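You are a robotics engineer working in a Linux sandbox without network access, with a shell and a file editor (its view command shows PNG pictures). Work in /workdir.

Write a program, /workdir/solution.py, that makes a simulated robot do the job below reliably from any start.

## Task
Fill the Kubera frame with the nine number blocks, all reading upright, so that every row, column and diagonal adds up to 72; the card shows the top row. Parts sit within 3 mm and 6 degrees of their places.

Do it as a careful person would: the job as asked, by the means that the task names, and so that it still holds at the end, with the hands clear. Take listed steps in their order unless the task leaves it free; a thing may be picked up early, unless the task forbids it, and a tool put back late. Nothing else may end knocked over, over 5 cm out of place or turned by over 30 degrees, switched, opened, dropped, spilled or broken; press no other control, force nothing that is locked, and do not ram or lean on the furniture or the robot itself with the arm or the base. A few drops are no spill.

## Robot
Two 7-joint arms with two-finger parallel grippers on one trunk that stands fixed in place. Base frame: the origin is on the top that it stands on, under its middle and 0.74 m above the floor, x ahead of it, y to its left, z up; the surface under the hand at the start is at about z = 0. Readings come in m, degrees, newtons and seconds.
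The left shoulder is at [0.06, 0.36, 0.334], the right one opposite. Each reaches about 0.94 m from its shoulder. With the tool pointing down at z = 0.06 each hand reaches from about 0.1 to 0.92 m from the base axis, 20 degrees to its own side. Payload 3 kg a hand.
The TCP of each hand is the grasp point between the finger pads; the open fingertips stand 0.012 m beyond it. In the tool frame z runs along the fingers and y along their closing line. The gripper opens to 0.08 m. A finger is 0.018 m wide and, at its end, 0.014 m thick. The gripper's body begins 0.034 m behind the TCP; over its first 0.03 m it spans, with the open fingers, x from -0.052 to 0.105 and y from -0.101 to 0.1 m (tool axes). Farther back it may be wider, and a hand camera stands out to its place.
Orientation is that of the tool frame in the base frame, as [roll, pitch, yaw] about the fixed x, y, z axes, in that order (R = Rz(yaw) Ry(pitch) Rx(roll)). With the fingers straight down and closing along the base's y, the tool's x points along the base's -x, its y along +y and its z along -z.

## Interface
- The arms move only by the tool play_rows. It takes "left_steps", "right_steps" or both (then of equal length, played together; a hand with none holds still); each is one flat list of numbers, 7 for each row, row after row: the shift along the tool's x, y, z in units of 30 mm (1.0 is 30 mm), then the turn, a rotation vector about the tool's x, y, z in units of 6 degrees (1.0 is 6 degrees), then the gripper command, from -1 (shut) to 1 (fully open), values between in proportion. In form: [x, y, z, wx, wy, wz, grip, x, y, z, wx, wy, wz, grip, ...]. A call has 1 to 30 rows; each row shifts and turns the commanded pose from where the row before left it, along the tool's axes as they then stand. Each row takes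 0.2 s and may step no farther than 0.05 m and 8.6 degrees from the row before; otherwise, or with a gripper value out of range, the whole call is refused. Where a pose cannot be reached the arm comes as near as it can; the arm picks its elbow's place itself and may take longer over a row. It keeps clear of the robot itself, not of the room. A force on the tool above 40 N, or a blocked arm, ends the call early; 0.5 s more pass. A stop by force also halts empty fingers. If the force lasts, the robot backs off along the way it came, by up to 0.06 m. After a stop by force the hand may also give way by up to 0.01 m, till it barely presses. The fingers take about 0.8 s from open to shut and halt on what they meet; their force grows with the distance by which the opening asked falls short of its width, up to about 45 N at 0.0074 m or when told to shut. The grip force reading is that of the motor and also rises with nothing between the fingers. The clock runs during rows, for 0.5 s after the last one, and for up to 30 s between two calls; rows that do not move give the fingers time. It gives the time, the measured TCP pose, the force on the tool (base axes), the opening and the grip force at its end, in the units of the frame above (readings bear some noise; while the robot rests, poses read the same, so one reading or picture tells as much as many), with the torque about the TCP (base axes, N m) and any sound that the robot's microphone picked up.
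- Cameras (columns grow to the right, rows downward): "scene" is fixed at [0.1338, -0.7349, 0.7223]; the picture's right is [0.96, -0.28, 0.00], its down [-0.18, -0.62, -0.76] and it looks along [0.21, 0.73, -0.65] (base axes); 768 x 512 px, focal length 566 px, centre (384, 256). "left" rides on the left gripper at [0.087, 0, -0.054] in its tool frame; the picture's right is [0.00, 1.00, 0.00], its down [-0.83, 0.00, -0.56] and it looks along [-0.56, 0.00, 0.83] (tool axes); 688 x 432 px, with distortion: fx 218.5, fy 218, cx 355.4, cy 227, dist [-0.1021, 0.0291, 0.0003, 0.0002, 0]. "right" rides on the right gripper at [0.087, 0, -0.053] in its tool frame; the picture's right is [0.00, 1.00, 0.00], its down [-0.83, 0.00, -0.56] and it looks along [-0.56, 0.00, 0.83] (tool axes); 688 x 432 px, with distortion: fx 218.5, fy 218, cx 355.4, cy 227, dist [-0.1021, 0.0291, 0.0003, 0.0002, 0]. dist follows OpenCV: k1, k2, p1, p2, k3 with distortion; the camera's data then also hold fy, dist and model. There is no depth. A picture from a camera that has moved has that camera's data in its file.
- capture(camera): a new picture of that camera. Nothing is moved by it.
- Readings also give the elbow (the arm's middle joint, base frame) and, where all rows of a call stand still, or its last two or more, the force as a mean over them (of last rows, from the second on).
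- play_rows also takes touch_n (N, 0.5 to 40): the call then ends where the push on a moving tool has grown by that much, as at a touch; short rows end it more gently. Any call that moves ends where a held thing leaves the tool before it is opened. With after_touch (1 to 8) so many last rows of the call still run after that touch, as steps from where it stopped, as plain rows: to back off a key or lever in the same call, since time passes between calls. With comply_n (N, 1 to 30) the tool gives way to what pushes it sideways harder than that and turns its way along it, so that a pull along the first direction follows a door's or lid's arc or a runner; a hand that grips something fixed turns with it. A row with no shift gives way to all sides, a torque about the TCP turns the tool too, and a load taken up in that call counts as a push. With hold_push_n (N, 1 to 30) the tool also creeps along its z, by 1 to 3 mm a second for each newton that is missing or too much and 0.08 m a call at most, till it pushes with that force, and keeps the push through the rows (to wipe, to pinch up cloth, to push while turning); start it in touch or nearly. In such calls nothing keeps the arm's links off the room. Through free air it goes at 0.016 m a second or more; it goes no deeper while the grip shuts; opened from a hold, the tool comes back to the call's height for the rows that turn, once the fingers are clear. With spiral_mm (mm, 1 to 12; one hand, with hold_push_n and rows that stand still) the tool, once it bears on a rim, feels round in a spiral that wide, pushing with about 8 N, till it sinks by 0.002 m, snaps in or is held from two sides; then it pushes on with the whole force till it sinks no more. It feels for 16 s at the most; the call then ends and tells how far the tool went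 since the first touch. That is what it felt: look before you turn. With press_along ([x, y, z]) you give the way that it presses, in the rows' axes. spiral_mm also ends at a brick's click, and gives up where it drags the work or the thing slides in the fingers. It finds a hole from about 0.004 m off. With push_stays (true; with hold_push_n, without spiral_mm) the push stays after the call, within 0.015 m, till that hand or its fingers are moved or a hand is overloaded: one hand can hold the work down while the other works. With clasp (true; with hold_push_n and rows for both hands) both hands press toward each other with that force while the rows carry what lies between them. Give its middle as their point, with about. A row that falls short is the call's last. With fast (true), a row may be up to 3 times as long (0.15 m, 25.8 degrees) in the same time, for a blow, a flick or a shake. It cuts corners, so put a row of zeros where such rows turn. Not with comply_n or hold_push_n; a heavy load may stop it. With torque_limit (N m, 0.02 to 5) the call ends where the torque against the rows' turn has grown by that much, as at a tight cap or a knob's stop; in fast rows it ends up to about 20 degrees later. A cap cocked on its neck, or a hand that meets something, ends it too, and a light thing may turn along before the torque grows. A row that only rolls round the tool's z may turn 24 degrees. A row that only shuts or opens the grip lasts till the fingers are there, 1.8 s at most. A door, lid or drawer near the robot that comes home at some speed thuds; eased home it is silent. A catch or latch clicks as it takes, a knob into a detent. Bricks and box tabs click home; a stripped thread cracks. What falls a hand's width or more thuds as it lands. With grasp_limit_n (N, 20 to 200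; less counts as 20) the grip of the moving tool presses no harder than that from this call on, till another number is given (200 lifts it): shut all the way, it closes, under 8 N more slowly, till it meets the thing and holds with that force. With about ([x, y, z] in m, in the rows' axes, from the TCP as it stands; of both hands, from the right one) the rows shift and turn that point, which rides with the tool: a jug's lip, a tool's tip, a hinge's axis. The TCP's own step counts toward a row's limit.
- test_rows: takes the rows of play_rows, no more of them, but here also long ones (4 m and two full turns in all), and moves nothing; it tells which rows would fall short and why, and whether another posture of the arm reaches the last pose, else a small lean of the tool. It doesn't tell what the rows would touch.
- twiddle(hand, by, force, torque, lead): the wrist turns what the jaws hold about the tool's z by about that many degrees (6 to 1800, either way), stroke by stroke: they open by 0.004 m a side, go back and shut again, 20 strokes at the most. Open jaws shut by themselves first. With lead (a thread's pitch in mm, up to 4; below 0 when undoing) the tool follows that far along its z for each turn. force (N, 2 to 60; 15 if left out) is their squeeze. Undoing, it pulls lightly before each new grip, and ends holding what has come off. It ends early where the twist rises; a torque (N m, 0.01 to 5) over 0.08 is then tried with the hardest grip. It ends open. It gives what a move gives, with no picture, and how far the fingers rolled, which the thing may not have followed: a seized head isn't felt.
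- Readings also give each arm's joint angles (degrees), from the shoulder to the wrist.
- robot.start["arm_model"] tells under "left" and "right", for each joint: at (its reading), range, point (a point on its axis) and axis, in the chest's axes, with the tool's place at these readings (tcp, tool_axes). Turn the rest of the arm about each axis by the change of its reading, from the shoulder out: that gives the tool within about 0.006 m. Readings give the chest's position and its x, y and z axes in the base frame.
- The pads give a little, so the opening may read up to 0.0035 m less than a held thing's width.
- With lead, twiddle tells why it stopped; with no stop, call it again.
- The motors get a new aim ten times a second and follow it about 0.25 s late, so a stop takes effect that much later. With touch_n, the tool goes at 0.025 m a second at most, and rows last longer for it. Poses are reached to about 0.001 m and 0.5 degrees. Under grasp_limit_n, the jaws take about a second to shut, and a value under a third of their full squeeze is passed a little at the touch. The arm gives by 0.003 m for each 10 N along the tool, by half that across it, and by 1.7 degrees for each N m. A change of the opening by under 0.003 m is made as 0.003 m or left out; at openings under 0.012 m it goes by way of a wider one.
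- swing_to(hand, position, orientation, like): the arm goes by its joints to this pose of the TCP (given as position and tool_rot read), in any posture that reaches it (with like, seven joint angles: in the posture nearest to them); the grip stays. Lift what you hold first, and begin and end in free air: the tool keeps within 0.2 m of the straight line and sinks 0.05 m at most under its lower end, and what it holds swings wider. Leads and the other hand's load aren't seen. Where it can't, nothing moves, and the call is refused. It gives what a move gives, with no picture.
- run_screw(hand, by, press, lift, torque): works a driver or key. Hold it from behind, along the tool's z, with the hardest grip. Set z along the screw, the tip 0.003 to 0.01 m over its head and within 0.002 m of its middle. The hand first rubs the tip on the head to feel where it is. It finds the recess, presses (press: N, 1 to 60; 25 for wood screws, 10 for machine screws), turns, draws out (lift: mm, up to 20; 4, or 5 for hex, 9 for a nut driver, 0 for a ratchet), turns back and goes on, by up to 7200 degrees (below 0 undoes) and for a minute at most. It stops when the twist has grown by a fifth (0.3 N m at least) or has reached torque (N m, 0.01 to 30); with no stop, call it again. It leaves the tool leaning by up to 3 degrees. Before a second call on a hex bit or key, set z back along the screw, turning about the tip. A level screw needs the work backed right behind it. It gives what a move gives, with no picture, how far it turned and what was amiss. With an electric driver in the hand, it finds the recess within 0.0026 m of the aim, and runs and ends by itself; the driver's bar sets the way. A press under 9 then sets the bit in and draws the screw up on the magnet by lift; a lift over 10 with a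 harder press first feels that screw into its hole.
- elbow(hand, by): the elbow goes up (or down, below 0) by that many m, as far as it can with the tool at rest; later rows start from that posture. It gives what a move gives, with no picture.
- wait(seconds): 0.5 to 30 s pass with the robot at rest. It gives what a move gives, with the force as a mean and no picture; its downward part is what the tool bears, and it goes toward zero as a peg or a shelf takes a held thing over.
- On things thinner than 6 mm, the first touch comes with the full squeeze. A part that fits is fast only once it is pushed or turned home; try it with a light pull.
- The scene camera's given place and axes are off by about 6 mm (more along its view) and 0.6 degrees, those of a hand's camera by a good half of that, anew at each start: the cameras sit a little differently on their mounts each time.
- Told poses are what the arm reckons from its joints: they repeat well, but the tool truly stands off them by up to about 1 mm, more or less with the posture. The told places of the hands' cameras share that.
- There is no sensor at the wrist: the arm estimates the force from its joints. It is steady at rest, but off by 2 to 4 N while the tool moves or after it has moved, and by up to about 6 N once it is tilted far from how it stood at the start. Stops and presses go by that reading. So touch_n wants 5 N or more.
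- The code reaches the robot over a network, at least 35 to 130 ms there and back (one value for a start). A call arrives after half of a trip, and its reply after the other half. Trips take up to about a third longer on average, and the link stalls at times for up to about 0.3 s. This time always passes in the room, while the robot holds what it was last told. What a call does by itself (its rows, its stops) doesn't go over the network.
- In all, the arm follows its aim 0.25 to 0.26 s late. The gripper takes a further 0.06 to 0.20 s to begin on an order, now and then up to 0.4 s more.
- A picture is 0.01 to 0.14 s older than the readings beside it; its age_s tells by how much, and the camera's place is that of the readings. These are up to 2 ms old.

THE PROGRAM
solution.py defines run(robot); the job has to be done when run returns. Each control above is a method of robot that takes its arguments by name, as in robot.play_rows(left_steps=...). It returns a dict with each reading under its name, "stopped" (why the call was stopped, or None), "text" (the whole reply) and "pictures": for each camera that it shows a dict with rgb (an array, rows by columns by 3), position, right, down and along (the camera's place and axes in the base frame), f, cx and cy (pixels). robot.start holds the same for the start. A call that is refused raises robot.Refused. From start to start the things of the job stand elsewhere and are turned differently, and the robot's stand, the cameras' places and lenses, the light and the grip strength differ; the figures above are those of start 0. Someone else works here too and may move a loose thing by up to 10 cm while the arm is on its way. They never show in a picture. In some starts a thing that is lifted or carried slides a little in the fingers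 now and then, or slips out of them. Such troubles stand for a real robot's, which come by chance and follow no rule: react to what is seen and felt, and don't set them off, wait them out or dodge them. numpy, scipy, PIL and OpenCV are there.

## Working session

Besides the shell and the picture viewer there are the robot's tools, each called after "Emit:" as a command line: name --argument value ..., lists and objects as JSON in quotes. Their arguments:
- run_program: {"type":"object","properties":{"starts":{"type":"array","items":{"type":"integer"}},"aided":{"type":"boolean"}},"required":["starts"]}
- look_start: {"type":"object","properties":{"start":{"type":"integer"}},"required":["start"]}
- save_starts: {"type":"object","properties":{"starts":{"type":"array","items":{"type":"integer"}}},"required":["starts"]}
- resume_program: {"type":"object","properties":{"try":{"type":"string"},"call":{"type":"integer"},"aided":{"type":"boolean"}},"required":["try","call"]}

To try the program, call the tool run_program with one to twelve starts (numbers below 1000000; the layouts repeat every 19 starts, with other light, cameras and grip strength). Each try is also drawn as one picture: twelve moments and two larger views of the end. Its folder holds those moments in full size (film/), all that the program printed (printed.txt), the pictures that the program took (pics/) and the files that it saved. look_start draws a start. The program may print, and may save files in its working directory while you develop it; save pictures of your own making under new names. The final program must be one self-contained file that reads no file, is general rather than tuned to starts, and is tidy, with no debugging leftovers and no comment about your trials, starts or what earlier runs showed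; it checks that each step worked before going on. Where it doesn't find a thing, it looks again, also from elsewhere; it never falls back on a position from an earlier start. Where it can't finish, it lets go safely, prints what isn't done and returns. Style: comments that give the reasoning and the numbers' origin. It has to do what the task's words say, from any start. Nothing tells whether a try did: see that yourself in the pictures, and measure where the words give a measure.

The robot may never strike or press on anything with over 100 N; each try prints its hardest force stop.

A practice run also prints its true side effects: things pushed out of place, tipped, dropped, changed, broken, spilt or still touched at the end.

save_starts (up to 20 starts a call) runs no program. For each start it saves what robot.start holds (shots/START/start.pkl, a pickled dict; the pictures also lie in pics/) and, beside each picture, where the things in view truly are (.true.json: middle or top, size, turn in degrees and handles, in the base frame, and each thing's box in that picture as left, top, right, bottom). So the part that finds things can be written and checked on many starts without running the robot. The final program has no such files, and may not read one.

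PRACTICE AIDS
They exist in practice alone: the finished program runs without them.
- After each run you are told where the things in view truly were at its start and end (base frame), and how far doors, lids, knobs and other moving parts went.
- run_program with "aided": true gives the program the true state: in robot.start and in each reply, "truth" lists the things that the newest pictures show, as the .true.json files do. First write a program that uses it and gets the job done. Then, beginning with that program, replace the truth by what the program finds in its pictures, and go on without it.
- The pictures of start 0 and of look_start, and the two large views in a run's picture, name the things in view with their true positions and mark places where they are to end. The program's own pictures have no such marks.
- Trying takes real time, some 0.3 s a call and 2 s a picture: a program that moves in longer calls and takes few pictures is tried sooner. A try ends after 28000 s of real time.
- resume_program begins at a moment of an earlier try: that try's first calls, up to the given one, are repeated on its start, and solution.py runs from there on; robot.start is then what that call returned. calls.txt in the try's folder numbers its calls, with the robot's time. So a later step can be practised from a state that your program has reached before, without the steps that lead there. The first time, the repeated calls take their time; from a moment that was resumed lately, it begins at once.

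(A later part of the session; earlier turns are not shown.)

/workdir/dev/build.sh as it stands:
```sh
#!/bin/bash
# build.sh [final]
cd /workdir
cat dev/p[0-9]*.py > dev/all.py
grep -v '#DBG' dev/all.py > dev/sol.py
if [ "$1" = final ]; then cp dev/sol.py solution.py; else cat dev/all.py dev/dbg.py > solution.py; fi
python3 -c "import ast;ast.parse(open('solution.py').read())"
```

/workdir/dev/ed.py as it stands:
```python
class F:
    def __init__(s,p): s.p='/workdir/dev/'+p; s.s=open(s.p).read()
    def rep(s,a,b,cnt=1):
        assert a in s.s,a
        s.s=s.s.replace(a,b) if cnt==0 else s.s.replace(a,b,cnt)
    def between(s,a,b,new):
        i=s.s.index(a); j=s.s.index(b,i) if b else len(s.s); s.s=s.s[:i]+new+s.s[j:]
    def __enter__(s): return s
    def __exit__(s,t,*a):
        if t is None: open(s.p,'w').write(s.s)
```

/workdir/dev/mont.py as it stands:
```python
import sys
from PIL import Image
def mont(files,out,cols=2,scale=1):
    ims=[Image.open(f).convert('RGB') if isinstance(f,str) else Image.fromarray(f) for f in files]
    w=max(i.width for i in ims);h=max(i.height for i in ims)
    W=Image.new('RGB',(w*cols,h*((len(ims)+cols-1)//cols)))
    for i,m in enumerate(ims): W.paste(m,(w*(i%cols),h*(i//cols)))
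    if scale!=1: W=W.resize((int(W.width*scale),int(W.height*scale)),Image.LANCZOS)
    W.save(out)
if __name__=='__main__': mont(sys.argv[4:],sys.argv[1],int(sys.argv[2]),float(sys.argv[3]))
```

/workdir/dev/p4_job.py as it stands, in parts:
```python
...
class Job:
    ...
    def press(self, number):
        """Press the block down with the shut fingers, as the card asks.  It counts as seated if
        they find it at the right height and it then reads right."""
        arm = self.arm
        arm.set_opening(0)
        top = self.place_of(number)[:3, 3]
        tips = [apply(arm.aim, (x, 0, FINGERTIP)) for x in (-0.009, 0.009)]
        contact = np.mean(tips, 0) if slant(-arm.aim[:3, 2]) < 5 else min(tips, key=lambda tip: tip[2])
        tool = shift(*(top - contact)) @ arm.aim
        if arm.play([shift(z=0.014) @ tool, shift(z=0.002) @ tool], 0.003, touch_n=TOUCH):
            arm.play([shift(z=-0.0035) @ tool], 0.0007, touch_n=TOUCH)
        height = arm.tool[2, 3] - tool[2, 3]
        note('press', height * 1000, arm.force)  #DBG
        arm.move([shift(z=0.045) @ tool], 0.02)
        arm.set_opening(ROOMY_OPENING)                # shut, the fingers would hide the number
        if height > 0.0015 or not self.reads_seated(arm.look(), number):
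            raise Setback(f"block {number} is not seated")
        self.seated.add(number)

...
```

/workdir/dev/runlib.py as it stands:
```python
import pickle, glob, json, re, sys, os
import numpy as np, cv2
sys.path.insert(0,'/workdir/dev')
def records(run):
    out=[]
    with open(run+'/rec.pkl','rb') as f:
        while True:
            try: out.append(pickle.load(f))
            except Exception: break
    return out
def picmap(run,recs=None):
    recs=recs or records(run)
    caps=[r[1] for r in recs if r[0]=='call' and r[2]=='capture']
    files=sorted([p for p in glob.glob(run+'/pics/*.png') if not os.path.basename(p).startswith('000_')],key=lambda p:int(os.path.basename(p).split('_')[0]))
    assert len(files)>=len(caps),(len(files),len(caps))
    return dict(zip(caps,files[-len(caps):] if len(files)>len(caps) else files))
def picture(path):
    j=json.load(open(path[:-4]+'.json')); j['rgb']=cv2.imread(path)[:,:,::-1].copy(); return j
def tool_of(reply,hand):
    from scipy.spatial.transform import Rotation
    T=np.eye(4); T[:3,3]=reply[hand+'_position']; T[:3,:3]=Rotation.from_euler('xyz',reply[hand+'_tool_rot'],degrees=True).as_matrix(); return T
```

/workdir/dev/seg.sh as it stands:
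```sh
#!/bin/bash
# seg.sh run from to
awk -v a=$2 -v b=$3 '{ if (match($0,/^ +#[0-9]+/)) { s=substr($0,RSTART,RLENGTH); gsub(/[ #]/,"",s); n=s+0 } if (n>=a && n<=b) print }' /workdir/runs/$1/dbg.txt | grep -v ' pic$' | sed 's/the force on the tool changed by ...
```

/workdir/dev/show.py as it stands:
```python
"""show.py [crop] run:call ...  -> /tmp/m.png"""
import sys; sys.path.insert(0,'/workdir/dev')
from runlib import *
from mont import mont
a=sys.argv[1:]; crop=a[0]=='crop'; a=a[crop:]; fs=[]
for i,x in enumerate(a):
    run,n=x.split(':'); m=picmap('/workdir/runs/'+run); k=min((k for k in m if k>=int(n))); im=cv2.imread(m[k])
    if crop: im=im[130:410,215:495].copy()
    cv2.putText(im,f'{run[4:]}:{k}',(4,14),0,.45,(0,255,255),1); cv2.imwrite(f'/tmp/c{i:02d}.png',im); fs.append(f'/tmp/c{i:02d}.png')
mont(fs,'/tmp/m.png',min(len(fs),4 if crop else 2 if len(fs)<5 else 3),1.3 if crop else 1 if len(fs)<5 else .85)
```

Emit:
look_start --start 18

```text
t: 0.0
left_position: [0.4555, 0.3237, 0.2997]
left_tool_rot: [180.0, 0.0, 180.0]
left_wrist_force: [0.0, 0.0, 0.0]
left_torque: [0.0, 0.0, 0.0]
left_opening: 0.08
left_finger_force: 0.0
left_joint angles: [3.2, -24.2, 2.0, 148.6, 1.0, 55.5, 4.5]
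left_elbow: [0.0058, 0.3601, 0.6561]
right_position: [0.5731, -0.0789, 0.2611]
right_tool_rot: [180.0, 0.0, -180.0]
right_wrist_force: [0.0, 0.0, 0.0]
right_torque: [0.0, 0.0, 0.0]
right_opening: 0.08
right_finger_force: 0.1
right_joint angles: [24.5, 10.6, 4.4, 115.9, -1.0, 53.6, 29.4]
right_elbow: [0.184, -0.2969, 0.63]
chest position: [0.0002, -0.0003, 0.334]
chest axes: [[1.0, 0.0, 0.0], [0.0, 1.0, 0.0], [0.0, 0.0, 1.0]]
pictures: runs/021_start18/pics/000_scene.png, runs/021_start18/pics/000_right.png, runs/021_start18/pics/000_left.png
```

```bash
cd /workdir/dev; cat > /tmp/e.py <<'EOF'
from ed import F
with F('p4_job.py') as f:
    f.rep("""        if height > 0.0015 or not self.reads_seated""","""        # The arm feels a height to within about 1.5 mm, and the task allows 3 mm.
        if height > 0.0025 or not self.reads_seated""")
EOF
PYTHONPATH=. python3 /tmp/e.py; bash build.sh
```

```text
(no output)
```

View /workdir/runs/021_start18/pics/000_scene.png

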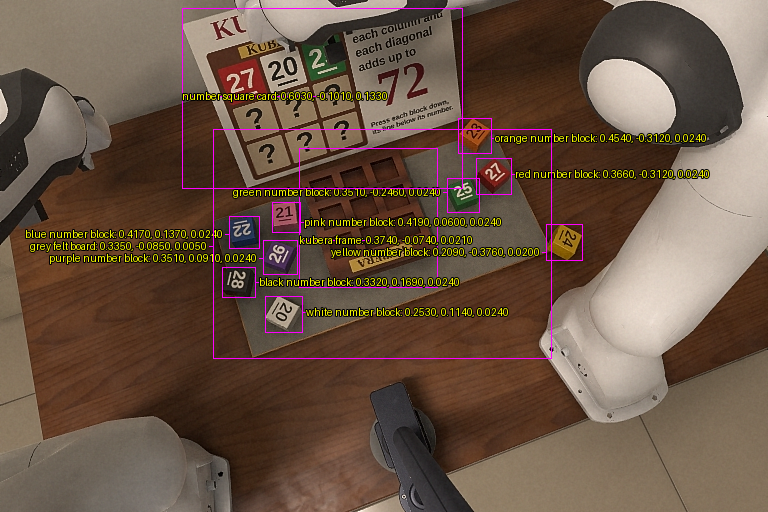

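View /workdir/runs/018_start227/film.png

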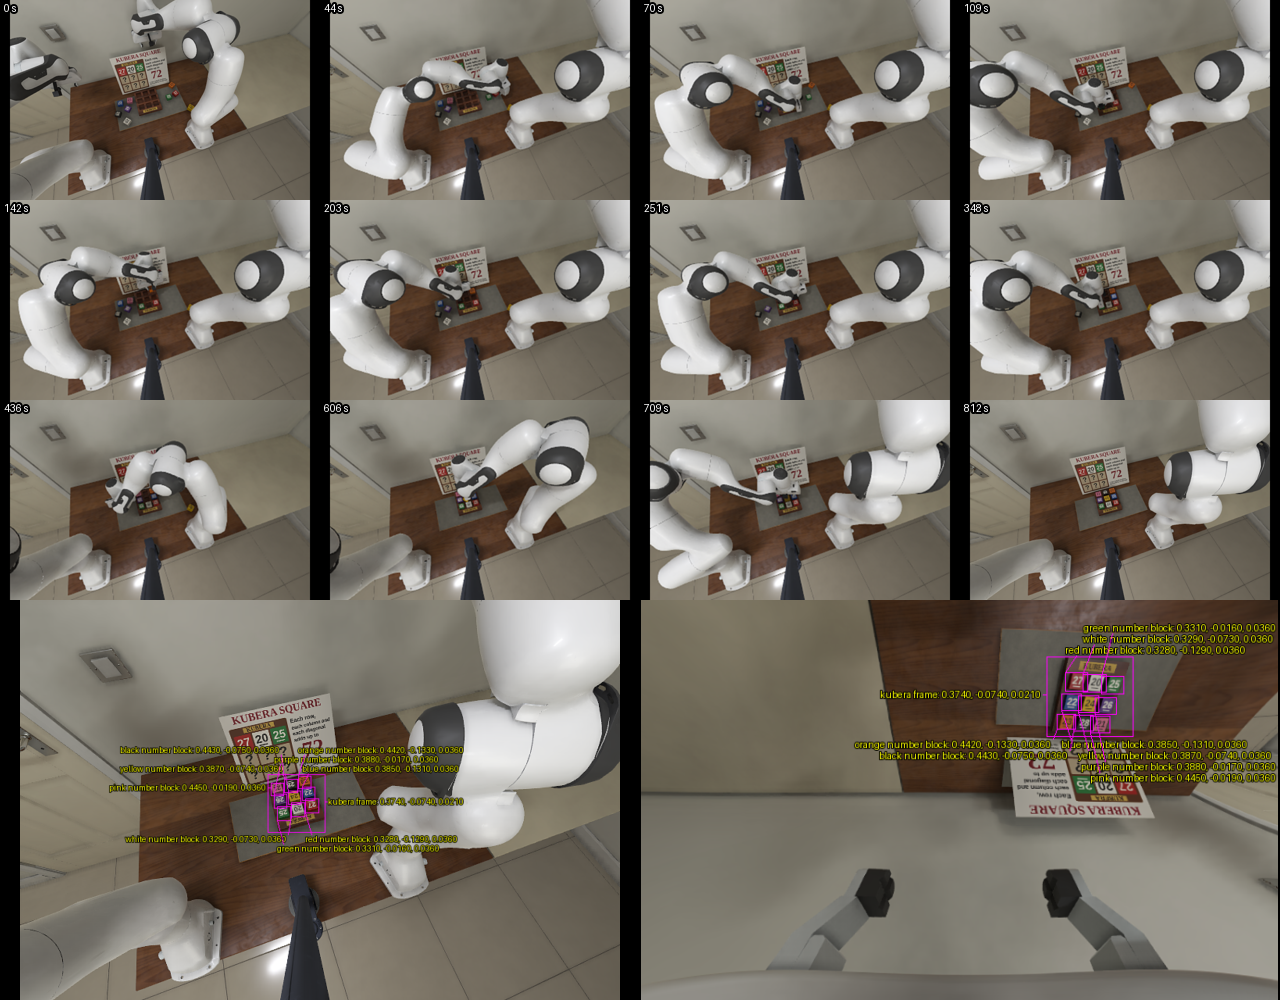

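Emit:
run_program --starts '[5011,5012,5013,5014,5015,5016,5017,5018,5019,77123,410877,902345]'

```text
start 5011: the program ran to its end; ended at 493 s after 323 calls; force stops 0; side effects: none; picture: runs/022_start5011/film.png
truly, at the start (base frame, m): kubera frame middle [0.291, -0.142, 0.021], turned -91.0 degrees; red number block middle [0.364, -0.353, 0.024], turned -3.0 degrees; white number block middle [0.168, 0.063, 0.024], turned -72.0 degrees; green number block middle [0.371, -0.288, 0.024], turned 172.0 degrees; blue number block middle [0.339, 0.086, 0.024], turned 34.0 degrees; yellow number block middle [0.212, -0.328, 0.024], turned 68.0 degrees; purple number block middle [0.313, 0.014, 0.024], turned 16.0 degrees; orange number block middle [0.282, -0.346, 0.024], turned -64.0 degrees; black number block middle [0.421, 0.151, 0.02], turned 127.0 degrees; pink number block middle [0.388, 0.006, 0.024], turned -107.0 degrees; number square card middle [0.553, -0.165, 0.133], turned -87.0 degrees; grey felt board middle [0.291, -0.142, 0.005], turned -91.0 degrees
truly, at the end (base frame, m): kubera frame middle [0.291, -0.142, 0.021], turned -91.0 degrees; red number block middle [0.337, -0.085, 0.036], turned -91.0 degrees; white number block middle [0.335, -0.143, 0.036], turned -91.0 degrees; green number block middle [0.335, -0.199, 0.036], turned -91.0 degrees; blue number block middle [0.28, -0.085, 0.036], turned -91.0 degrees; yellow number block middle [0.279, -0.142, 0.036], turned -91.0 degrees; purple number block middle [0.278, -0.199, 0.036], turned -91.0 degrees; orange number block middle [0.223, -0.084, 0.036], turned -90.0 degrees; black number block middle [0.222, -0.141, 0.036], turned -90.0 degrees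; pink number block middle [0.22, -0.198, 0.036], turned -91.0 degrees
The square is complete.

start 5012: the program ran to its end; ended at 465 s after 304 calls; force stops 0; side effects: none; picture: runs/022_start5012/film.png
truly, at the start (base frame, m): kubera frame middle [0.237, 0.001, 0.021], turned -89.0 degrees; red number block middle [0.347, -0.142, 0.024], turned -168.0 degrees; white number block middle [0.152, 0.145, 0.024], turned -83.0 degrees; green number block middle [0.269, -0.13, 0.024], turned -16.0 degrees; blue number block middle [0.268, 0.219, 0.024], turned -1.0 degrees; yellow number block middle [0.162, -0.144, 0.024], turned 0.0 degrees; purple number block middle [0.236, 0.146, 0.024], turned -169.0 degrees; orange number block middle [0.348, -0.211, 0.024], turned -49.0 degrees; black number block middle [0.159, 0.211, 0.024], turned 160.0 degrees; pink number block middle [0.318, 0.148, 0.024], turned -101.0 degrees; number square card middle [0.509, 0.113, 0.133], turned -89.0 degrees
truly, at the end (base frame, m): kubera frame middle [0.237, 0.001, 0.021], turned -89.0 degrees; red number block middle [0.28, 0.06, 0.036], turned -89.0 degrees; white number block middle [0.282, 0.002, 0.036], turned -88.0 degrees; green number block middle [0.284, -0.055, 0.036], turned -89.0 degrees; blue number block middle [0.224, 0.058, 0.036], turned -89.0 degrees; yellow number block middle [0.225, 0.002, 0.036], turned -89.0 degrees; purple number block middle [0.227, -0.055, 0.036], turned -89.0 degrees; orange number block middle [0.167, 0.057, 0.036], turned -89.0 degrees; black number block middle [0.168, 0.0, 0.036], turned -89.0 degrees; pink number block middle [0.169, -0.058, 0.036], turned -89.0 degrees
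The square is complete.

start 5013: the program ran to its end; ended at 492 s after 316 calls; force stops 0; side effects: none; picture: runs/022_start5013/film.png
truly, at the start (base frame, m): kubera frame middle [0.335, 0.015, 0.021], turned -90.0 degrees; red number block middle [0.335, -0.207, 0.024], turned -6.0 degrees; white number block middle [0.441, 0.271, 0.024], turned 33.0 degrees; green number block middle [0.397, -0.163, 0.024], turned 74.0 degrees; blue number block middle [0.316, 0.236, 0.024], turned -4.0 degrees; yellow number block middle [0.185, -0.05, 0.02], turned 12.0 degrees; purple number block middle [0.337, 0.16, 0.024], turned -170.0 degrees; orange number block middle [0.331, -0.13, 0.024], turned -80.0 degrees; black number block middle [0.211, 0.247, 0.024], turned 81.0 degrees; pink number block middle [0.432, 0.158, 0.024], turned -48.0 degrees; number square card middle [0.608, -0.023, 0.133], turned -92.0 degrees; grey felt board middle [0.335, 0.015, 0.005], turned -90.0 degrees
truly, at the end (base frame, m): kubera frame middle [0.331, 0.01, 0.021], turned -92.0 degrees; red number block middle [0.378, 0.065, 0.036], turned -92.0 degrees; white number block middle [0.377, 0.008, 0.036], turned -92.0 degrees; green number block middle [0.374, -0.049, 0.036], turned -92.0 degrees; blue number block middle [0.322, 0.067, 0.036], turned -92.0 degrees; yellow number block middle [0.32, 0.01, 0.036], turned -92.0 degrees; purple number block middle [0.317, -0.047, 0.036], turned -91.0 degrees; orange number block middle [0.265, 0.07, 0.036], turned -92.0 degrees; black number block middle [0.262, 0.012, 0.036], turned -92.0 degrees; pink number block middle [0.261, -0.044, 0.036], turned -92.0 degrees
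Setback: block 26 is not seated.
The square is complete.

start 5014: the program ran to its end; ended at 593 s after 366 calls; force stops 0; side effects: none; picture: runs/022_start5014/film.png
truly, at the start (base frame, m): kubera frame middle [0.285, -0.185, 0.021], turned -90.0 degrees; red number block middle [0.285, -0.407, 0.024], turned -6.0 degrees; white number block middle [0.136, 0.009, 0.019], turned 89.0 degrees; green number block middle [0.361, -0.359, 0.024], turned 64.0 degrees; blue number block middle [0.349, 0.035, 0.024], turned 58.0 degrees; yellow number block middle [0.368, -0.425, 0.024], turned -75.0 degrees; purple number block middle [0.271, 0.01, 0.024], turned -109.0 degrees; orange number block middle [0.281, -0.344, 0.024], turned -169.0 degrees; black number block middle [0.263, 0.098, 0.021], turned 80.0 degrees; pink number block middle [0.354, -0.045, 0.024], turned -43.0 degrees; number square card middle [0.545, -0.133, 0.133], turned -93.0 degrees
truly, at the end (base frame, m): kubera frame middle [0.285, -0.185, 0.021], turned -90.0 degrees; red number block middle [0.329, -0.128, 0.036], turned -90.0 degrees; white number block middle [0.329, -0.185, 0.036], turned -90.0 degrees; green number block middle [0.33, -0.242, 0.036], turned -90.0 degrees; blue number block middle [0.272, -0.128, 0.036], turned -90.0 degrees; yellow number block middle [0.273, -0.185, 0.036], turned -90.0 degrees; purple number block middle [0.273, -0.242, 0.036], turned -90.0 degrees; orange number block middle [0.216, -0.128, 0.036], turned -90.0 degrees; black number block middle [0.216, -0.185, 0.036], turned -90.0 degrees; pink number block middle [0.216, -0.242, 0.036], turned -89.0 degrees
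Setback: the left hand was stopped on its way.
The square is complete.

start 5015: the program ran to its end; ended at 456 s after 300 calls; force stops 0; side effects: none; picture: runs/022_start5015/film.png
truly, at the start (base frame, m): kubera frame middle [0.374, -0.074, 0.021], turned 88.0 degrees; red number block middle [0.366, -0.312, 0.024], turned -68.0 degrees; white number block middle [0.253, 0.114, 0.024], turned 133.0 degrees; green number block middle [0.351, -0.246, 0.024], turned -88.0 degrees; blue number block middle [0.417, 0.137, 0.024], turned 82.0 degrees; yellow number block middle [0.209, -0.376, 0.02], turned 133.0 degrees; purple number block middle [0.351, 0.091, 0.024], turned -41.0 degrees; orange number block middle [0.454, -0.312, 0.024], turned -58.0 degrees; black number block middle [0.332, 0.169, 0.024], turned 153.0 degrees; pink number block middle [0.419, 0.06, 0.024], turned -102.0 degrees; number square card middle [0.603, -0.101, 0.133], turned -90.0 degrees; grey felt board middle [0.335, -0.085, 0.005], turned -90.0 degrees
truly, at the end (base frame, m): kubera frame middle [0.374, -0.074, 0.021], turned 88.0 degrees; red number block middle [0.328, -0.129, 0.036], turned 89.0 degrees; white number block middle [0.329, -0.072, 0.036], turned 88.0 degrees; green number block middle [0.331, -0.015, 0.036], turned 88.0 degrees; blue number block middle [0.385, -0.131, 0.036], turned 88.0 degrees; yellow number block middle [0.387, -0.074, 0.036], turned 88.0 degrees; purple number block middle [0.387, -0.017, 0.036], turned 89.0 degrees; orange number block middle [0.442, -0.133, 0.036], turned 88.0 degrees; black number block middle [0.443, -0.075, 0.036], turned 89.0 degrees; pink number block middle [0.444, -0.018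, 0.036], turned 88.0 degrees
The square is complete.

start 5016: the program ran to its end; ended at 431 s after 292 calls; force stops 0; side effects: none; picture: runs/022_start5016/film.png
truly, at the start (base frame, m): kubera frame middle [0.335, -0.085, 0.021], turned -90.0 degrees; red number block middle [0.359, -0.294, 0.024], turned -24.0 degrees; white number block middle [0.429, 0.206, 0.02], turned 47.0 degrees; green number block middle [0.457, -0.229, 0.024], turned -143.0 degrees; blue number block middle [0.417, 0.137, 0.024], turned 82.0 degrees; yellow number block middle [0.339, -0.371, 0.021], turned 30.0 degrees; purple number block middle [0.354, 0.09, 0.024], turned -160.0 degrees; orange number block middle [0.371, -0.223, 0.024], turned 48.0 degrees; black number block middle [0.206, 0.083, 0.024], turned 13.0 degrees; pink number block middle [0.419, 0.06, 0.024], turned -102.0 degrees; number square card middle [0.605, -0.083, 0.133], turned -88.0 degrees; grey felt board middle [0.335, -0.085, 0.005], turned -90.0 degrees
truly, at the end (base frame, m): kubera frame middle [0.335, -0.085, 0.021], turned -90.0 degrees; red number block middle [0.379, -0.028, 0.036], turned -90.0 degrees; white number block middle [0.38, -0.085, 0.036], turned -90.0 degrees; green number block middle [0.38, -0.142, 0.036], turned -90.0 degrees; blue number block middle [0.323, -0.028, 0.036], turned -90.0 degrees; yellow number block middle [0.322, -0.085, 0.036], turned -90.0 degrees; purple number block middle [0.323, -0.142, 0.036], turned -90.0 degrees; orange number block middle [0.265, -0.028, 0.036], turned -90.0 degrees; black number block middle [0.266, -0.085, 0.036], turned -90.0 degrees; pink number block middle [0.266, -0.142, 0.036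], turned -90.0 degrees
The square is complete.

start 5017: the program ran to its end; ended at 475 s after 321 calls; force stops 0; side effects: none; picture: runs/022_start5017/film.png
truly, at the start (base frame, m): kubera frame middle [0.335, -0.185, 0.021], turned -90.0 degrees; red number block middle [0.335, -0.407, 0.024], turned -6.0 degrees; white number block middle [0.24, 0.106, 0.02], turned -100.0 degrees; green number block middle [0.415, -0.404, 0.024], turned 50.0 degrees; blue number block middle [0.39, 0.043, 0.024], turned -54.0 degrees; yellow number block middle [0.213, -0.389, 0.024], turned -53.0 degrees; purple number block middle [0.337, -0.04, 0.024], turned -170.0 degrees; orange number block middle [0.351, -0.318, 0.024], turned 168.0 degrees; black number block middle [0.269, 0.015, 0.024], turned -66.0 degrees; pink number block middle [0.419, -0.04, 0.024], turned -102.0 degrees; number square card middle [0.593, -0.248, 0.133], turned -94.0 degrees; grey felt board middle [0.335, -0.185, 0.005], turned -90.0 degrees
truly, at the end (base frame, m): kubera frame middle [0.335, -0.185, 0.021], turned -90.0 degrees; red number block middle [0.38, -0.128, 0.036], turned -90.0 degrees; white number block middle [0.38, -0.185, 0.036], turned -90.0 degrees; green number block middle [0.38, -0.242, 0.036], turned -90.0 degrees; blue number block middle [0.323, -0.128, 0.036], turned -90.0 degrees; yellow number block middle [0.324, -0.185, 0.036], turned -90.0 degrees; purple number block middle [0.323, -0.242, 0.036], turned -90.0 degrees; orange number block middle [0.266, -0.128, 0.036], turned -90.0 degrees; black number block middle [0.266, -0.185, 0.036], turned -90.0 degrees; pink number block middle [0.266, -0.241, 0.036], turned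 -90.0 degrees
Setback: block 23 cannot be read in the fingers.
Setback: the block left the fingers.
Setback: the block left the fingers.
The square is complete.

start 5018: the program ran to its end; ended at 543 s after 344 calls; force stops 0; side effects: none; picture: runs/022_start5018/film.png
truly, at the start (base frame, m): kubera frame middle [0.326, -0.188, 0.021], turned -90.0 degrees; red number block middle [0.394, -0.41, 0.024], turned -69.0 degrees; white number block middle [0.215, 0.033, 0.024], turned 81.0 degrees; green number block middle [0.408, -0.333, 0.024], turned 173.0 degrees; blue number block middle [0.36, 0.026, 0.024], turned 158.0 degrees; yellow number block middle [0.196, -0.475, 0.021], turned 42.0 degrees; purple number block middle [0.446, 0.03, 0.024], turned 42.0 degrees; orange number block middle [0.335, -0.325, 0.024], turned -60.0 degrees; black number block middle [0.364, 0.103, 0.019], turned 85.0 degrees; pink number block middle [0.43, -0.054, 0.024], turned 13.0 degrees; number square card middle [0.582, -0.228, 0.133], turned -92.0 degrees; grey felt board middle [0.326, -0.188, 0.005], turned -90.0 degrees
truly, at the end (base frame, m): kubera frame middle [0.326, -0.188, 0.021], turned -90.0 degrees; red number block middle [0.37, -0.131, 0.036], turned -90.0 degrees; white number block middle [0.37, -0.188, 0.036], turned -90.0 degrees; green number block middle [0.37, -0.245, 0.036], turned -89.0 degrees; blue number block middle [0.313, -0.131, 0.036], turned -90.0 degrees; yellow number block middle [0.313, -0.188, 0.036], turned -90.0 degrees; purple number block middle [0.314, -0.245, 0.036], turned -90.0 degrees; orange number block middle [0.256, -0.131, 0.036], turned -89.0 degrees; black number block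 middle [0.256, -0.188, 0.036], turned -90.0 degrees; pink number block middle [0.257, -0.245, 0.036], turned -90.0 degrees
Setback: block 24 is not where it was.
The square is complete.

start 5019: the program ran to its end; ended at 484 s after 315 calls; force stops 0; side effects: none; picture: runs/022_start5019/film.png
truly, at the start (base frame, m): kubera frame middle [0.285, -0.185, 0.021], turned -90.0 degrees; red number block middle [0.285, -0.407, 0.024], turned -6.0 degrees; white number block middle [0.136, -0.119, 0.02], turned 11.0 degrees; green number block middle [0.302, -0.325, 0.024], turned -69.0 degrees; blue number block middle [0.388, 0.042, 0.024], turned -151.0 degrees; yellow number block middle [0.213, -0.471, 0.02], turned 13.0 degrees; purple number block middle [0.283, -0.026, 0.024], turned 18.0 degrees; orange number block middle [0.366, -0.404, 0.024], turned -34.0 degrees; black number block middle [0.224, 0.016, 0.024], turned 91.0 degrees; pink number block middle [0.369, -0.04, 0.024], turned -102.0 degrees; number square card middle [0.566, -0.255, 0.133], turned -90.0 degrees; grey felt board middle [0.285, -0.185, 0.005], turned -90.0 degrees
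truly, at the end (base frame, m): kubera frame middle [0.285, -0.185, 0.021], turned -90.0 degrees; red number block middle [0.33, -0.128, 0.036], turned -90.0 degrees; white number block middle [0.33, -0.185, 0.036], turned -90.0 degrees; green number block middle [0.33, -0.242, 0.036], turned -90.0 degrees; blue number block middle [0.274, -0.127, 0.036], turned -90.0 degrees; yellow number block middle [0.273, -0.185, 0.036], turned -90.0 degrees; purple number block middle [0.273, -0.242, 0.036], turned -90.0 degrees; orange number block middle [0.216, -0.128, 0.036], turned -90.0 degrees; black number block middle [0.216, -0.185, 0.036], turned -90.0 degrees; pink number block middle [0.216, -0.242, 0.036], turned -90.0 degrees
The square is complete.

start 77123: the program ran to its end; ended at 499 s after 321 calls; force stops 0; side effects: none; picture: runs/022_start77123/film.png
truly, at the start (base frame, m): kubera frame middle [0.326, -0.188, 0.021], turned -90.0 degrees; red number block middle [0.394, -0.41, 0.024], turned -69.0 degrees; white number block middle [0.215, 0.033, 0.024], turned 81.0 degrees; green number block middle [0.408, -0.333, 0.024], turned 173.0 degrees; blue number block middle [0.36, 0.026, 0.024], turned 158.0 degrees; yellow number block middle [0.196, -0.475, 0.021], turned 42.0 degrees; purple number block middle [0.446, 0.03, 0.024], turned 42.0 degrees; orange number block middle [0.335, -0.325, 0.024], turned -60.0 degrees; black number block middle [0.364, 0.103, 0.019], turned 85.0 degrees; pink number block middle [0.43, -0.054, 0.024], turned 13.0 degrees; number square card middle [0.582, -0.228, 0.133], turned -92.0 degrees; grey felt board middle [0.326, -0.188, 0.005], turned -90.0 degrees
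truly, at the end (base frame, m): kubera frame middle [0.325, -0.188, 0.021], turned -90.0 degrees; red number block middle [0.37, -0.131, 0.036], turned -90.0 degrees; white number block middle [0.37, -0.188, 0.036], turned -90.0 degrees; green number block middle [0.371, -0.245, 0.036], turned -90.0 degrees; blue number block middle [0.312, -0.131, 0.036], turned -90.0 degrees; yellow number block middle [0.313, -0.188, 0.036], turned -90.0 degrees; purple number block middle [0.314, -0.245, 0.036], turned -90.0 degrees; orange number block middle [0.256, -0.131, 0.036], turned -89.0 degrees; black number block middle [0.256, -0.188, 0.036], turned -90.0 degrees; pink number block middle [0.256, -0.245, 0.036], turned -90.0 degrees
The square is complete.

start 410877: the program ran to its end; ended at 528 s after 345 calls; force stops 0; side effects: none; picture: runs/022_start410877/film.png
truly, at the start (base frame, m): kubera frame middle [0.326, -0.188, 0.021], turned -90.0 degrees; red number block middle [0.394, -0.41, 0.024], turned -69.0 degrees; green number block middle [0.408, -0.333, 0.024], turned 173.0 degrees; blue number block middle [0.36, 0.026, 0.024], turned 158.0 degrees; yellow number block middle [0.196, -0.475, 0.021], turned 42.0 degrees; purple number block middle [0.446, 0.03, 0.024], turned 42.0 degrees; orange number block middle [0.335, -0.325, 0.024], turned -60.0 degrees; black number block middle [0.364, 0.103, 0.019], turned 85.0 degrees; pink number block middle [0.43, -0.054, 0.024], turned 13.0 degrees; number square card middle [0.582, -0.228, 0.133], turned -92.0 degrees; grey felt board middle [0.326, -0.188, 0.005], turned -90.0 degrees
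truly, at the end (base frame, m): kubera frame middle [0.326, -0.188, 0.021], turned -90.0 degrees; red number block middle [0.371, -0.131, 0.036], turned -90.0 degrees; white number block middle [0.37, -0.188, 0.036], turned -90.0 degrees; green number block middle [0.371, -0.245, 0.036], turned -90.0 degrees; blue number block middle [0.313, -0.131, 0.036], turned -90.0 degrees; yellow number block middle [0.313, -0.187, 0.036], turned -90.0 degrees; purple number block middle [0.314, -0.245, 0.036], turned -90.0 degrees; orange number block middle [0.256, -0.131, 0.036], turned -90.0 degrees; black number block middle [0.257, -0.188, 0.036], turned -90.0 degrees; pink number block middle [0.257, -0.245, 0.036], turned -90.0 degrees
Setback: block 27 is not where it was.
Setback: the block left the fingers.
The square is complete.

start 902345: the program ran to its end; ended at 452 s after 291 calls; force stops 0; side effects: none; picture: runs/022_start902345/film.png
truly, at the start (base frame, m): kubera frame middle [0.335, 0.015, 0.021], turned -90.0 degrees; red number block middle [0.335, -0.207, 0.024], turned -6.0 degrees; white number block middle [0.441, 0.271, 0.024], turned 33.0 degrees; green number block middle [0.397, -0.163, 0.024], turned 74.0 degrees; blue number block middle [0.316, 0.236, 0.024], turned -4.0 degrees; yellow number block middle [0.185, -0.05, 0.02], turned 12.0 degrees; purple number block middle [0.337, 0.16, 0.024], turned -170.0 degrees; orange number block middle [0.331, -0.13, 0.024], turned -80.0 degrees; black number block middle [0.211, 0.247, 0.024], turned 81.0 degrees; pink number block middle [0.432, 0.158, 0.024], turned -48.0 degrees; number square card middle [0.608, -0.023, 0.133], turned -92.0 degrees
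truly, at the end (base frame, m): kubera frame middle [0.343, 0.017, 0.021], turned -88.0 degrees; red number block middle [0.386, 0.076, 0.036], turned -88.0 degrees; white number block middle [0.388, 0.019, 0.036], turned -88.0 degrees; green number block middle [0.39, -0.038, 0.036], turned -88.0 degrees; blue number block middle [0.329, 0.074, 0.036], turned -88.0 degrees; yellow number block middle [0.331, 0.016, 0.036], turned -88.0 degrees; purple number block middle [0.333, -0.04, 0.036], turned -88.0 degrees; orange number block middle [0.272, 0.072, 0.036], turned -88.0 degrees; black number block middle [0.274, 0.014, 0.036], turned -88.0 degrees; pink number block middle [0.277, -0.042, 0.036], turned -88.0 degrees
Setback: there is no room to grip block 21 that way.
Setback: the block left the fingers.
The square is complete.
```

```bash
cd /workdir/dev; python3 rep.py 022
```

```text
022_start5011  None 25l. 23l. 21l. 27l. 26l. 22lx. 28lx. 20r(relay270) 20rs. 24lL-15(relay90) 24lsxx {#305 NOTE the left tool went since the first touch: [0.0002, 0.0001, -0.0103] stopped in row 1 (left hand): it} => The square is complete.
022_start5012  None 25l. 23l. 27lL15. 21lL15. 22r. 20r. 26r. 28rL-15(relay0) 28rs. 24l(relay0) 24ls. => The square is complete.
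022_start5013  None 25lx. 27l. 21l. 23l. 20l. 22r. 26rxx {#216 NOTE the right tool went since the first touch: [-0.0059, -0.0052, -0.0001]} [#226 block 26 is not seated] 28rsx. 24l(relay180) 24ls. => The square is complete.
022_start5014  None?6 25l. 21l {#80 NOTE left hand out of reach, approached as far as the arm can: row 7 (row 7: the arm would meet the other } [#80 the left hand was stopped on its way] 21l. 23lL15. 27lL15. 22lx. 26l. 28r(relay0) 28l. 20lL-15(relay90) 20l. 24lL-15(relay0) 24ls. => The square is complete.
022_start5015  None 27l. 25l. 23l(relay90) 23l. 21lL15s. 22l. 26l. 20lL15. 28rs. 24rL46(relay270) 24rs. => The square is complete.
022_start5016  None 23l. 27l. 21l. 25lL15. 26l. 20r. 22rx. 28r. 24r(relay0) 24rs. => The square is complete.
022_start5017  None 23l [#36 block 23 cannot be read in the fingers] [#37 the block left the fingers] 21l. 23l.? 27rL30. 25rL15. 20r [#165 the block left the fingers] 22r. 26l. 28l. 20lL15.?? 24lL30(relay90) 24ls. => The square is complete.
022_start5018  None 23lx. 25lL15. 27rL15. 21lL15s. 26lx. 22l. 20r. 28r(relay0) 28l. 24rL40(relay270) [#283 block 24 is not where it was] 24rL-15(relay90) 24ls. => The square is complete.
022_start5019  None 25l. 21l. 27lL15. 23rL15. 22rx. 26l. 28lxx {#221 NOTE the left tool went since the first touch: [-0.0005, 0.0007, -0.0104] stopped in row 1 (left hand): i} 20lL30. 24rL40(relay270) 24ls. => The square is complete.
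022_start77123  None 23l. 25lL15. 27rL15. 21lL15s. 26l. 22l. 20r. 28r(relay0) 28l. 24rL40(relay270) 24ls. => The square is complete.
022_start410877  None 23l. 25lL15. 27rL15 [#92 block 27 is not where it was] 27lx. 21lL15s. 26l. 22l. 20r. 28r(relay0) [#232 the block left the fingers] 28r(relay90) 28l. 24rL40(relay270) 24rsx. => The square is complete.
022_start902345  None 27l. 21l [#61 there is no room to grip block 21 that way] 23l. 21rL15 [#114 the block left the fingers] 25r. 20r. 22r. 26r. 28rs. 24rL15(relay0) 24rs. => The square is complete.
```

```bash
cd /workdir/dev; grep mount ../runs/022_start5013/dbg.txt; bash seg.sh 022_start5013 198 234 150 | cut -c1-140 | sed 's/ \[[-0-9, ]*\]$//' ; echo ======; grep -n '^  frame\|^MOVE\|^SETB\|mount' ../runs/022_start902345/dbg.txt | head -20 | cut -c1-130
```

```text
  mount left [0.23 1.04 0.85 0.30 0.39 0.17 0.16] [322.81 14.49 33.00] 0.787
  mount right [0.26 -1.06 -9.29 0.17 0.12 0.05 -0.19] [322.45 15.25 33.00] 2.323
blocks 22S:0.99 23S:0.98 26:0.99,(337,160,24) 27S:0.99 missing
#199  r t 303.700 [0.3366, 0.1602, 0.0903] 0.058 [-0.4, -2.9, 0.9]
#200  r t 306.800 [0.3362, 0.1602, 0.0359] 0.058 [0.1, -1.3, 2.0]
#201  r t 308.300 [0.337, 0.16, 0.0361] 0.040 [-0.2, -1.1, 1.1]
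held 26 1 [-0.65 0.06 -3.08] change [-0.65 0.06 -0.08] [-0.07 -0.13 -0.26]
#203  r t 309.800 [0.3368, 0.1602, 0.0945] 0.040 [-0.5, -0.5, -0.2]
#204  r t 312.500 [0.3221, -0.0416, 0.0953] 0.040 [-1.4, 1.2, 0.5]
frame [322.43 15.23 32.93] [0.05 0.05 -0.23] 0.884 162
held 26 1 [-0.82 0.07 -2.94] change [-0.17 0.01 0.14] [-0.02 -0.03 0.07]
#206  r t 314.800 [0.3233, -0.0421, 0.0664] 0.040 [-0.2, -1.8, 2.5]
frame [322.53 15.00 33.04] [0.16 0.18 -0.23] 0.877 112
held 26 1 [-0.77 0.07 -2.97] change [0.05 0.00 -0.03] [0.01 0.03 -0.01]
#208  r t 316.300 [0.3234, -0.0421, 0.0617] 0.040 [0.1, -1.1, 3.0]
lineup [0.11 0.51] [0.21 -0.07 -0.07]
#209  r t 317.600 [0.323, -0.0419, 0.062] 0.040 [0.3, -0.9, 1.2]
lineup [-0.19 -0.13] [-0.29 0.13 -0.17]
#210  r t 319.200 [0.3231, -0.042, 0.0587] 0.040 [-0.3, 0.2, 2.2]
#210 NOTE stopped in row 5 (right hand): TOUCH
entry -0.012 -1.180 [-0.30 0.20 2.20]
#211  r t 320.400 [0.3227, -0.0422, 0.0657] 0.040 [1.2, 0.7, -0.3]
frame [322.53 15.09 33.10] [0.12 0.18 -0.26] 0.850 97
held 26 1 [-0.83 0.08 -2.93] change [-0.06 0.00 0.04] [-0.03 -0.02 0.01]
#213  r t 321.600 [0.323, -0.0424, 0.0615] 0.040 [0.0, 0.1, 1.4]
lineup [0.47 0.06] [0.23 -0.00 -0.15]
#214  r t 323.400 [0.3231, -0.0422, 0.0622] 0.040 [0.5, -0.2, 1.0]
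lineup [0.28 0.16] [0.23 0.00 0.35]
#215  r t 325.700 [0.3225, -0.0415, 0.0576] 0.040 [1.2, -1.2, 1.3]
#215 NOTE stopped in row 9 (right hand): TOUCH
entry -0.012 -2.390 [1.20 -1.20 1.30]
#216  r t 343.000 [0.3166, -0.0468, 0.0477] 0.040 [8.3, -4.1, 8.1]
#216 NOTE the right tool went since the first touch: [-0.0059, -0.0052, -0.0001]
frame [322.53 15.09 33.00] [0.00 0.00 -0.26] 0.000 60
held 26 1 [-0.67 0.07 -3.04] change [0.16 -0.01 -0.11] [-0.02 -0.02 0.08]
seated 20 None
seated 21 None
seated 22 22 0.96254456 [4.71 -0.77 -0.11] [-0.18 -0.14 -1.99]
seated 23 23 0.88133967 [2.83 -0.48 0.19] [-0.29 -0.26 -2.18]
held 26 1 [-0.73 0.07 -3.01] change [-0.06 0.00 0.04] [0.03 -0.03 0.05]
#219  r t 345.300 [0.3166, -0.0468, 0.0478] 0.048 [2.2, -0.6, -0.3]
#220  r t 346.500 [0.3134, -0.0458, 0.0772] 0.048 [1.3, -1.0, -0.7]
#221  r t 347.600 [0.3134, -0.0456, 0.0771] 0.000 [1.2, -1.0, -0.6]
#222  r t 349.800 [0.3227, -0.0418, 0.0649] 0.000 [0.8, -1.6, 1.9]
#223  r t 351.500 [0.3228, -0.0417, 0.0633] 0.000 [1.0, -1.6, 2.2]
#223 NOTE stopped in row 6 (right hand): TOUCH
press 0.385 [1.00 -1.60 2.20]
#224  r t 352.600 [0.3224, -0.0425, 0.1077] 0.000 [-0.6, -1.0, -0.9]
#225  r t 354.000 [0.322, -0.0423, 0.1075] 0.058 [-0.6, -1.2, -0.3]
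seated 26 None
SETBACK block 26 is not seated
#227  r t 354.800 [0.322, -0.0423, 0.1075] 0.066 [-0.6, -1.2, -0.3]
#228  r t 355.600 [0.3224, -0.0424, 0.1183] 0.066 [-0.9, -0.3, -0.5]
#229  r t 356.500 [0.3224, -0.0424, 0.1183] 0.080 [-0.9, -0.4, -1.0]
#231  r t 357.900 [0.2724, -0.0407, 0.1948] 0.080 [1.9, 1.0, 0.4]
seated 20 None
seated 21 None
seated 22 22 0.9859334 [4.68 -0.26 -0.16] [-0.26 0.00 -1.92]
seated 23 23 0.9671912 [3.12 0.09 1.51] [0.23 -1.39 -2.59]
blocks 20S:0.98 21S:0.97 22S:0.99 23S:0.97 24:0.96,(185,-49,21),T17 25S:0.99 26S:0.99,T6 27S:0.98 28:0.97,(211,249,24) missing
MOVE Move(number=28, hand='right', side=90, lean=0, depth=0.0075, direct=True)
#234  r t 364.400 [0.2104, 0.2482, 0.098] 0.080 [1.7, -1.5, 0.5]
======
13:MOVE None
20:  mount left [0.61 4.15 -3.48 -0.36 0.19 0.07 -0.01] [322.78 15.34 33.00] 1.038
36:MOVE Move(number=27, hand='left', side=0, lean=0, depth=0.015, direct=True)
48:  frame [322.47 15.49 33.06] [0.13 0.06 -0.20] 0.855 197
52:  frame [322.51 15.29 33.10] [0.06 -0.05 -0.23] 0.839 208
71:MOVE Move(number=21, hand='left', side=0, lean=0, depth=0.015, direct=True)
75:SETBACK there is no room to grip block 21 that way
79:MOVE Move(number=23, hand='left', side=0, lean=0, depth=0.015, direct=True)
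91:  frame [322.92 15.21 32.98] [0.10 -0.06 -0.18] 0.935 190
95:  frame [323.07 15.03 33.03] [0.12 -0.07 -0.13] 0.865 182
124:  mount right [-0.01 0.92 4.03 -0.22 -0.30 -0.14 0.22] [322.99 15.10 33.00] 1.007
125:MOVE Move(number=21, hand='right', side=180, lean=15, depth=0.015, direct=True)
137:  frame [322.77 15.80 32.90] [-0.01 0.12 0.55] 0.946 213
141:  frame [322.84 15.68 33.02] [-0.05 0.06 0.46] 0.900 199
147:SETBACK the block left the fingers
155:MOVE Move(number=25, hand='right', side=90, lean=0, depth=0.015, direct=True)
167:  frame [330.49 15.96 33.18] [0.01 0.10 2.59] 0.899 208
171:  frame [330.43 15.59 33.08] [-0.00 0.13 2.68] 0.890 162
194:MOVE Move(number=20, hand='right', side=180, lean=0, depth=0.015, direct=True)
206:  frame [331.22 15.57 33.03] [-0.09 0.00 2.56] 0.893 216
```

```bash
cd /workdir/dev; bash seg.sh 022_start902345 106 121 200 | sed 's/ \[[-0-9, ]*\]$//' ; grep -h '^  entry' ../runs/0{14,15,16,20,22}*/dbg.txt | awk '$3>-3.6{print $3}' | sort -n | tr '\n' ' '; python3 show.py 022_start902345:109 022_start902345:111 022_start902345:113 022_start902345:120
```

```text
#106  r t 170.700 [0.4312, 0.1589, 0.0379] 0.040 [0.6, -0.5, -0.3]
held 21 1 [1.83 -0.34 -0.87] change [0.55 -0.34 -0.10] [-0.27 -0.08 -0.20]
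#108  r t 172.300 [0.431, 0.1592, 0.0964] 0.040 [0.1, -0.2, -1.5]
#109  r t 174.500 [0.2667, -0.042, 0.0969] 0.040 [0.7, -0.7, -1.5]
frame [322.77 15.80 32.90] [-0.01 0.12 0.55] 0.946 213
held 21 1 [1.82 -0.35 -0.89] change [-0.00 -0.02 -0.02] [-0.04 0.03 0.05]
#111  r t 176.800 [0.2663, -0.0399, 0.068] 0.040 [0.8, 0.1, 0.5]
frame [322.84 15.68 33.02] [-0.05 0.06 0.46] 0.900 199
held 21 1 [1.87 -0.34 -0.92] change [0.05 0.01 -0.03] [0.11 0.07 0.05]
#113  r t 178.400 [0.2658, -0.0403, 0.0638] 0.041 [-0.7, -0.3, -0.9]
lineup [0.05 -0.06] [0.21 0.03 0.29]
#114  r t 179.300 [0.2647, -0.0394, 0.0652] 0.000 [-0.6, -0.1, 0.5]
#114 NOTE stopped in row 1 (right hand): the held thing left the tool; the commanded pose is now the measured one
SETBACK the block left the fingers
#115  r t 180.800 [0.2643, -0.0399, 0.1105] 0.000 [-0.7, 0.4, -1.4]
#116  r t 182.200 [0.2643, -0.0399, 0.1104] 0.080 [-0.7, 0.4, -1.4]
#118  r t 183.500 [0.2645, 0.0093, 0.194] 0.080 [-0.3, -1.4, -1.5]
seated 27 None
seated 23 None
blocks 21S:0.97 23S:0.97 24:0.96,(185,-50,19),T17 25:0.97,(398,-161,24) 26:0.96,(335,161,24) missing
MOVE Move(number=25, hand='right', side=90, lean=0, depth=0.015, direct=True)
#121  r t 191.700 [0.3979, -0.1616, 0.0916] 0.080 [-0.7, -0.6, -0.2]
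-3.585 -3.162 -2.923 -2.832 -2.569 -2.390 -2.189 -2.109 -2.061 -1.956 -1.904 -1.824 -1.649 -1.634 -1.612 -1.608 -1.507 -1.492 -1.481 -1.432 -1.429 -1.418 -1.398 -1.392 -1.363 -1.349 -1.328 -1.240 -1.180 -1.077 -1.064 -1.060 -1.040 -1.016 -0.910 -0.902 -0.844 -0.832 -0.819 -0.748 -0.724 -0.677 -0.659 -0.650 -0.635 -0.472 -0.008 0.046 
```

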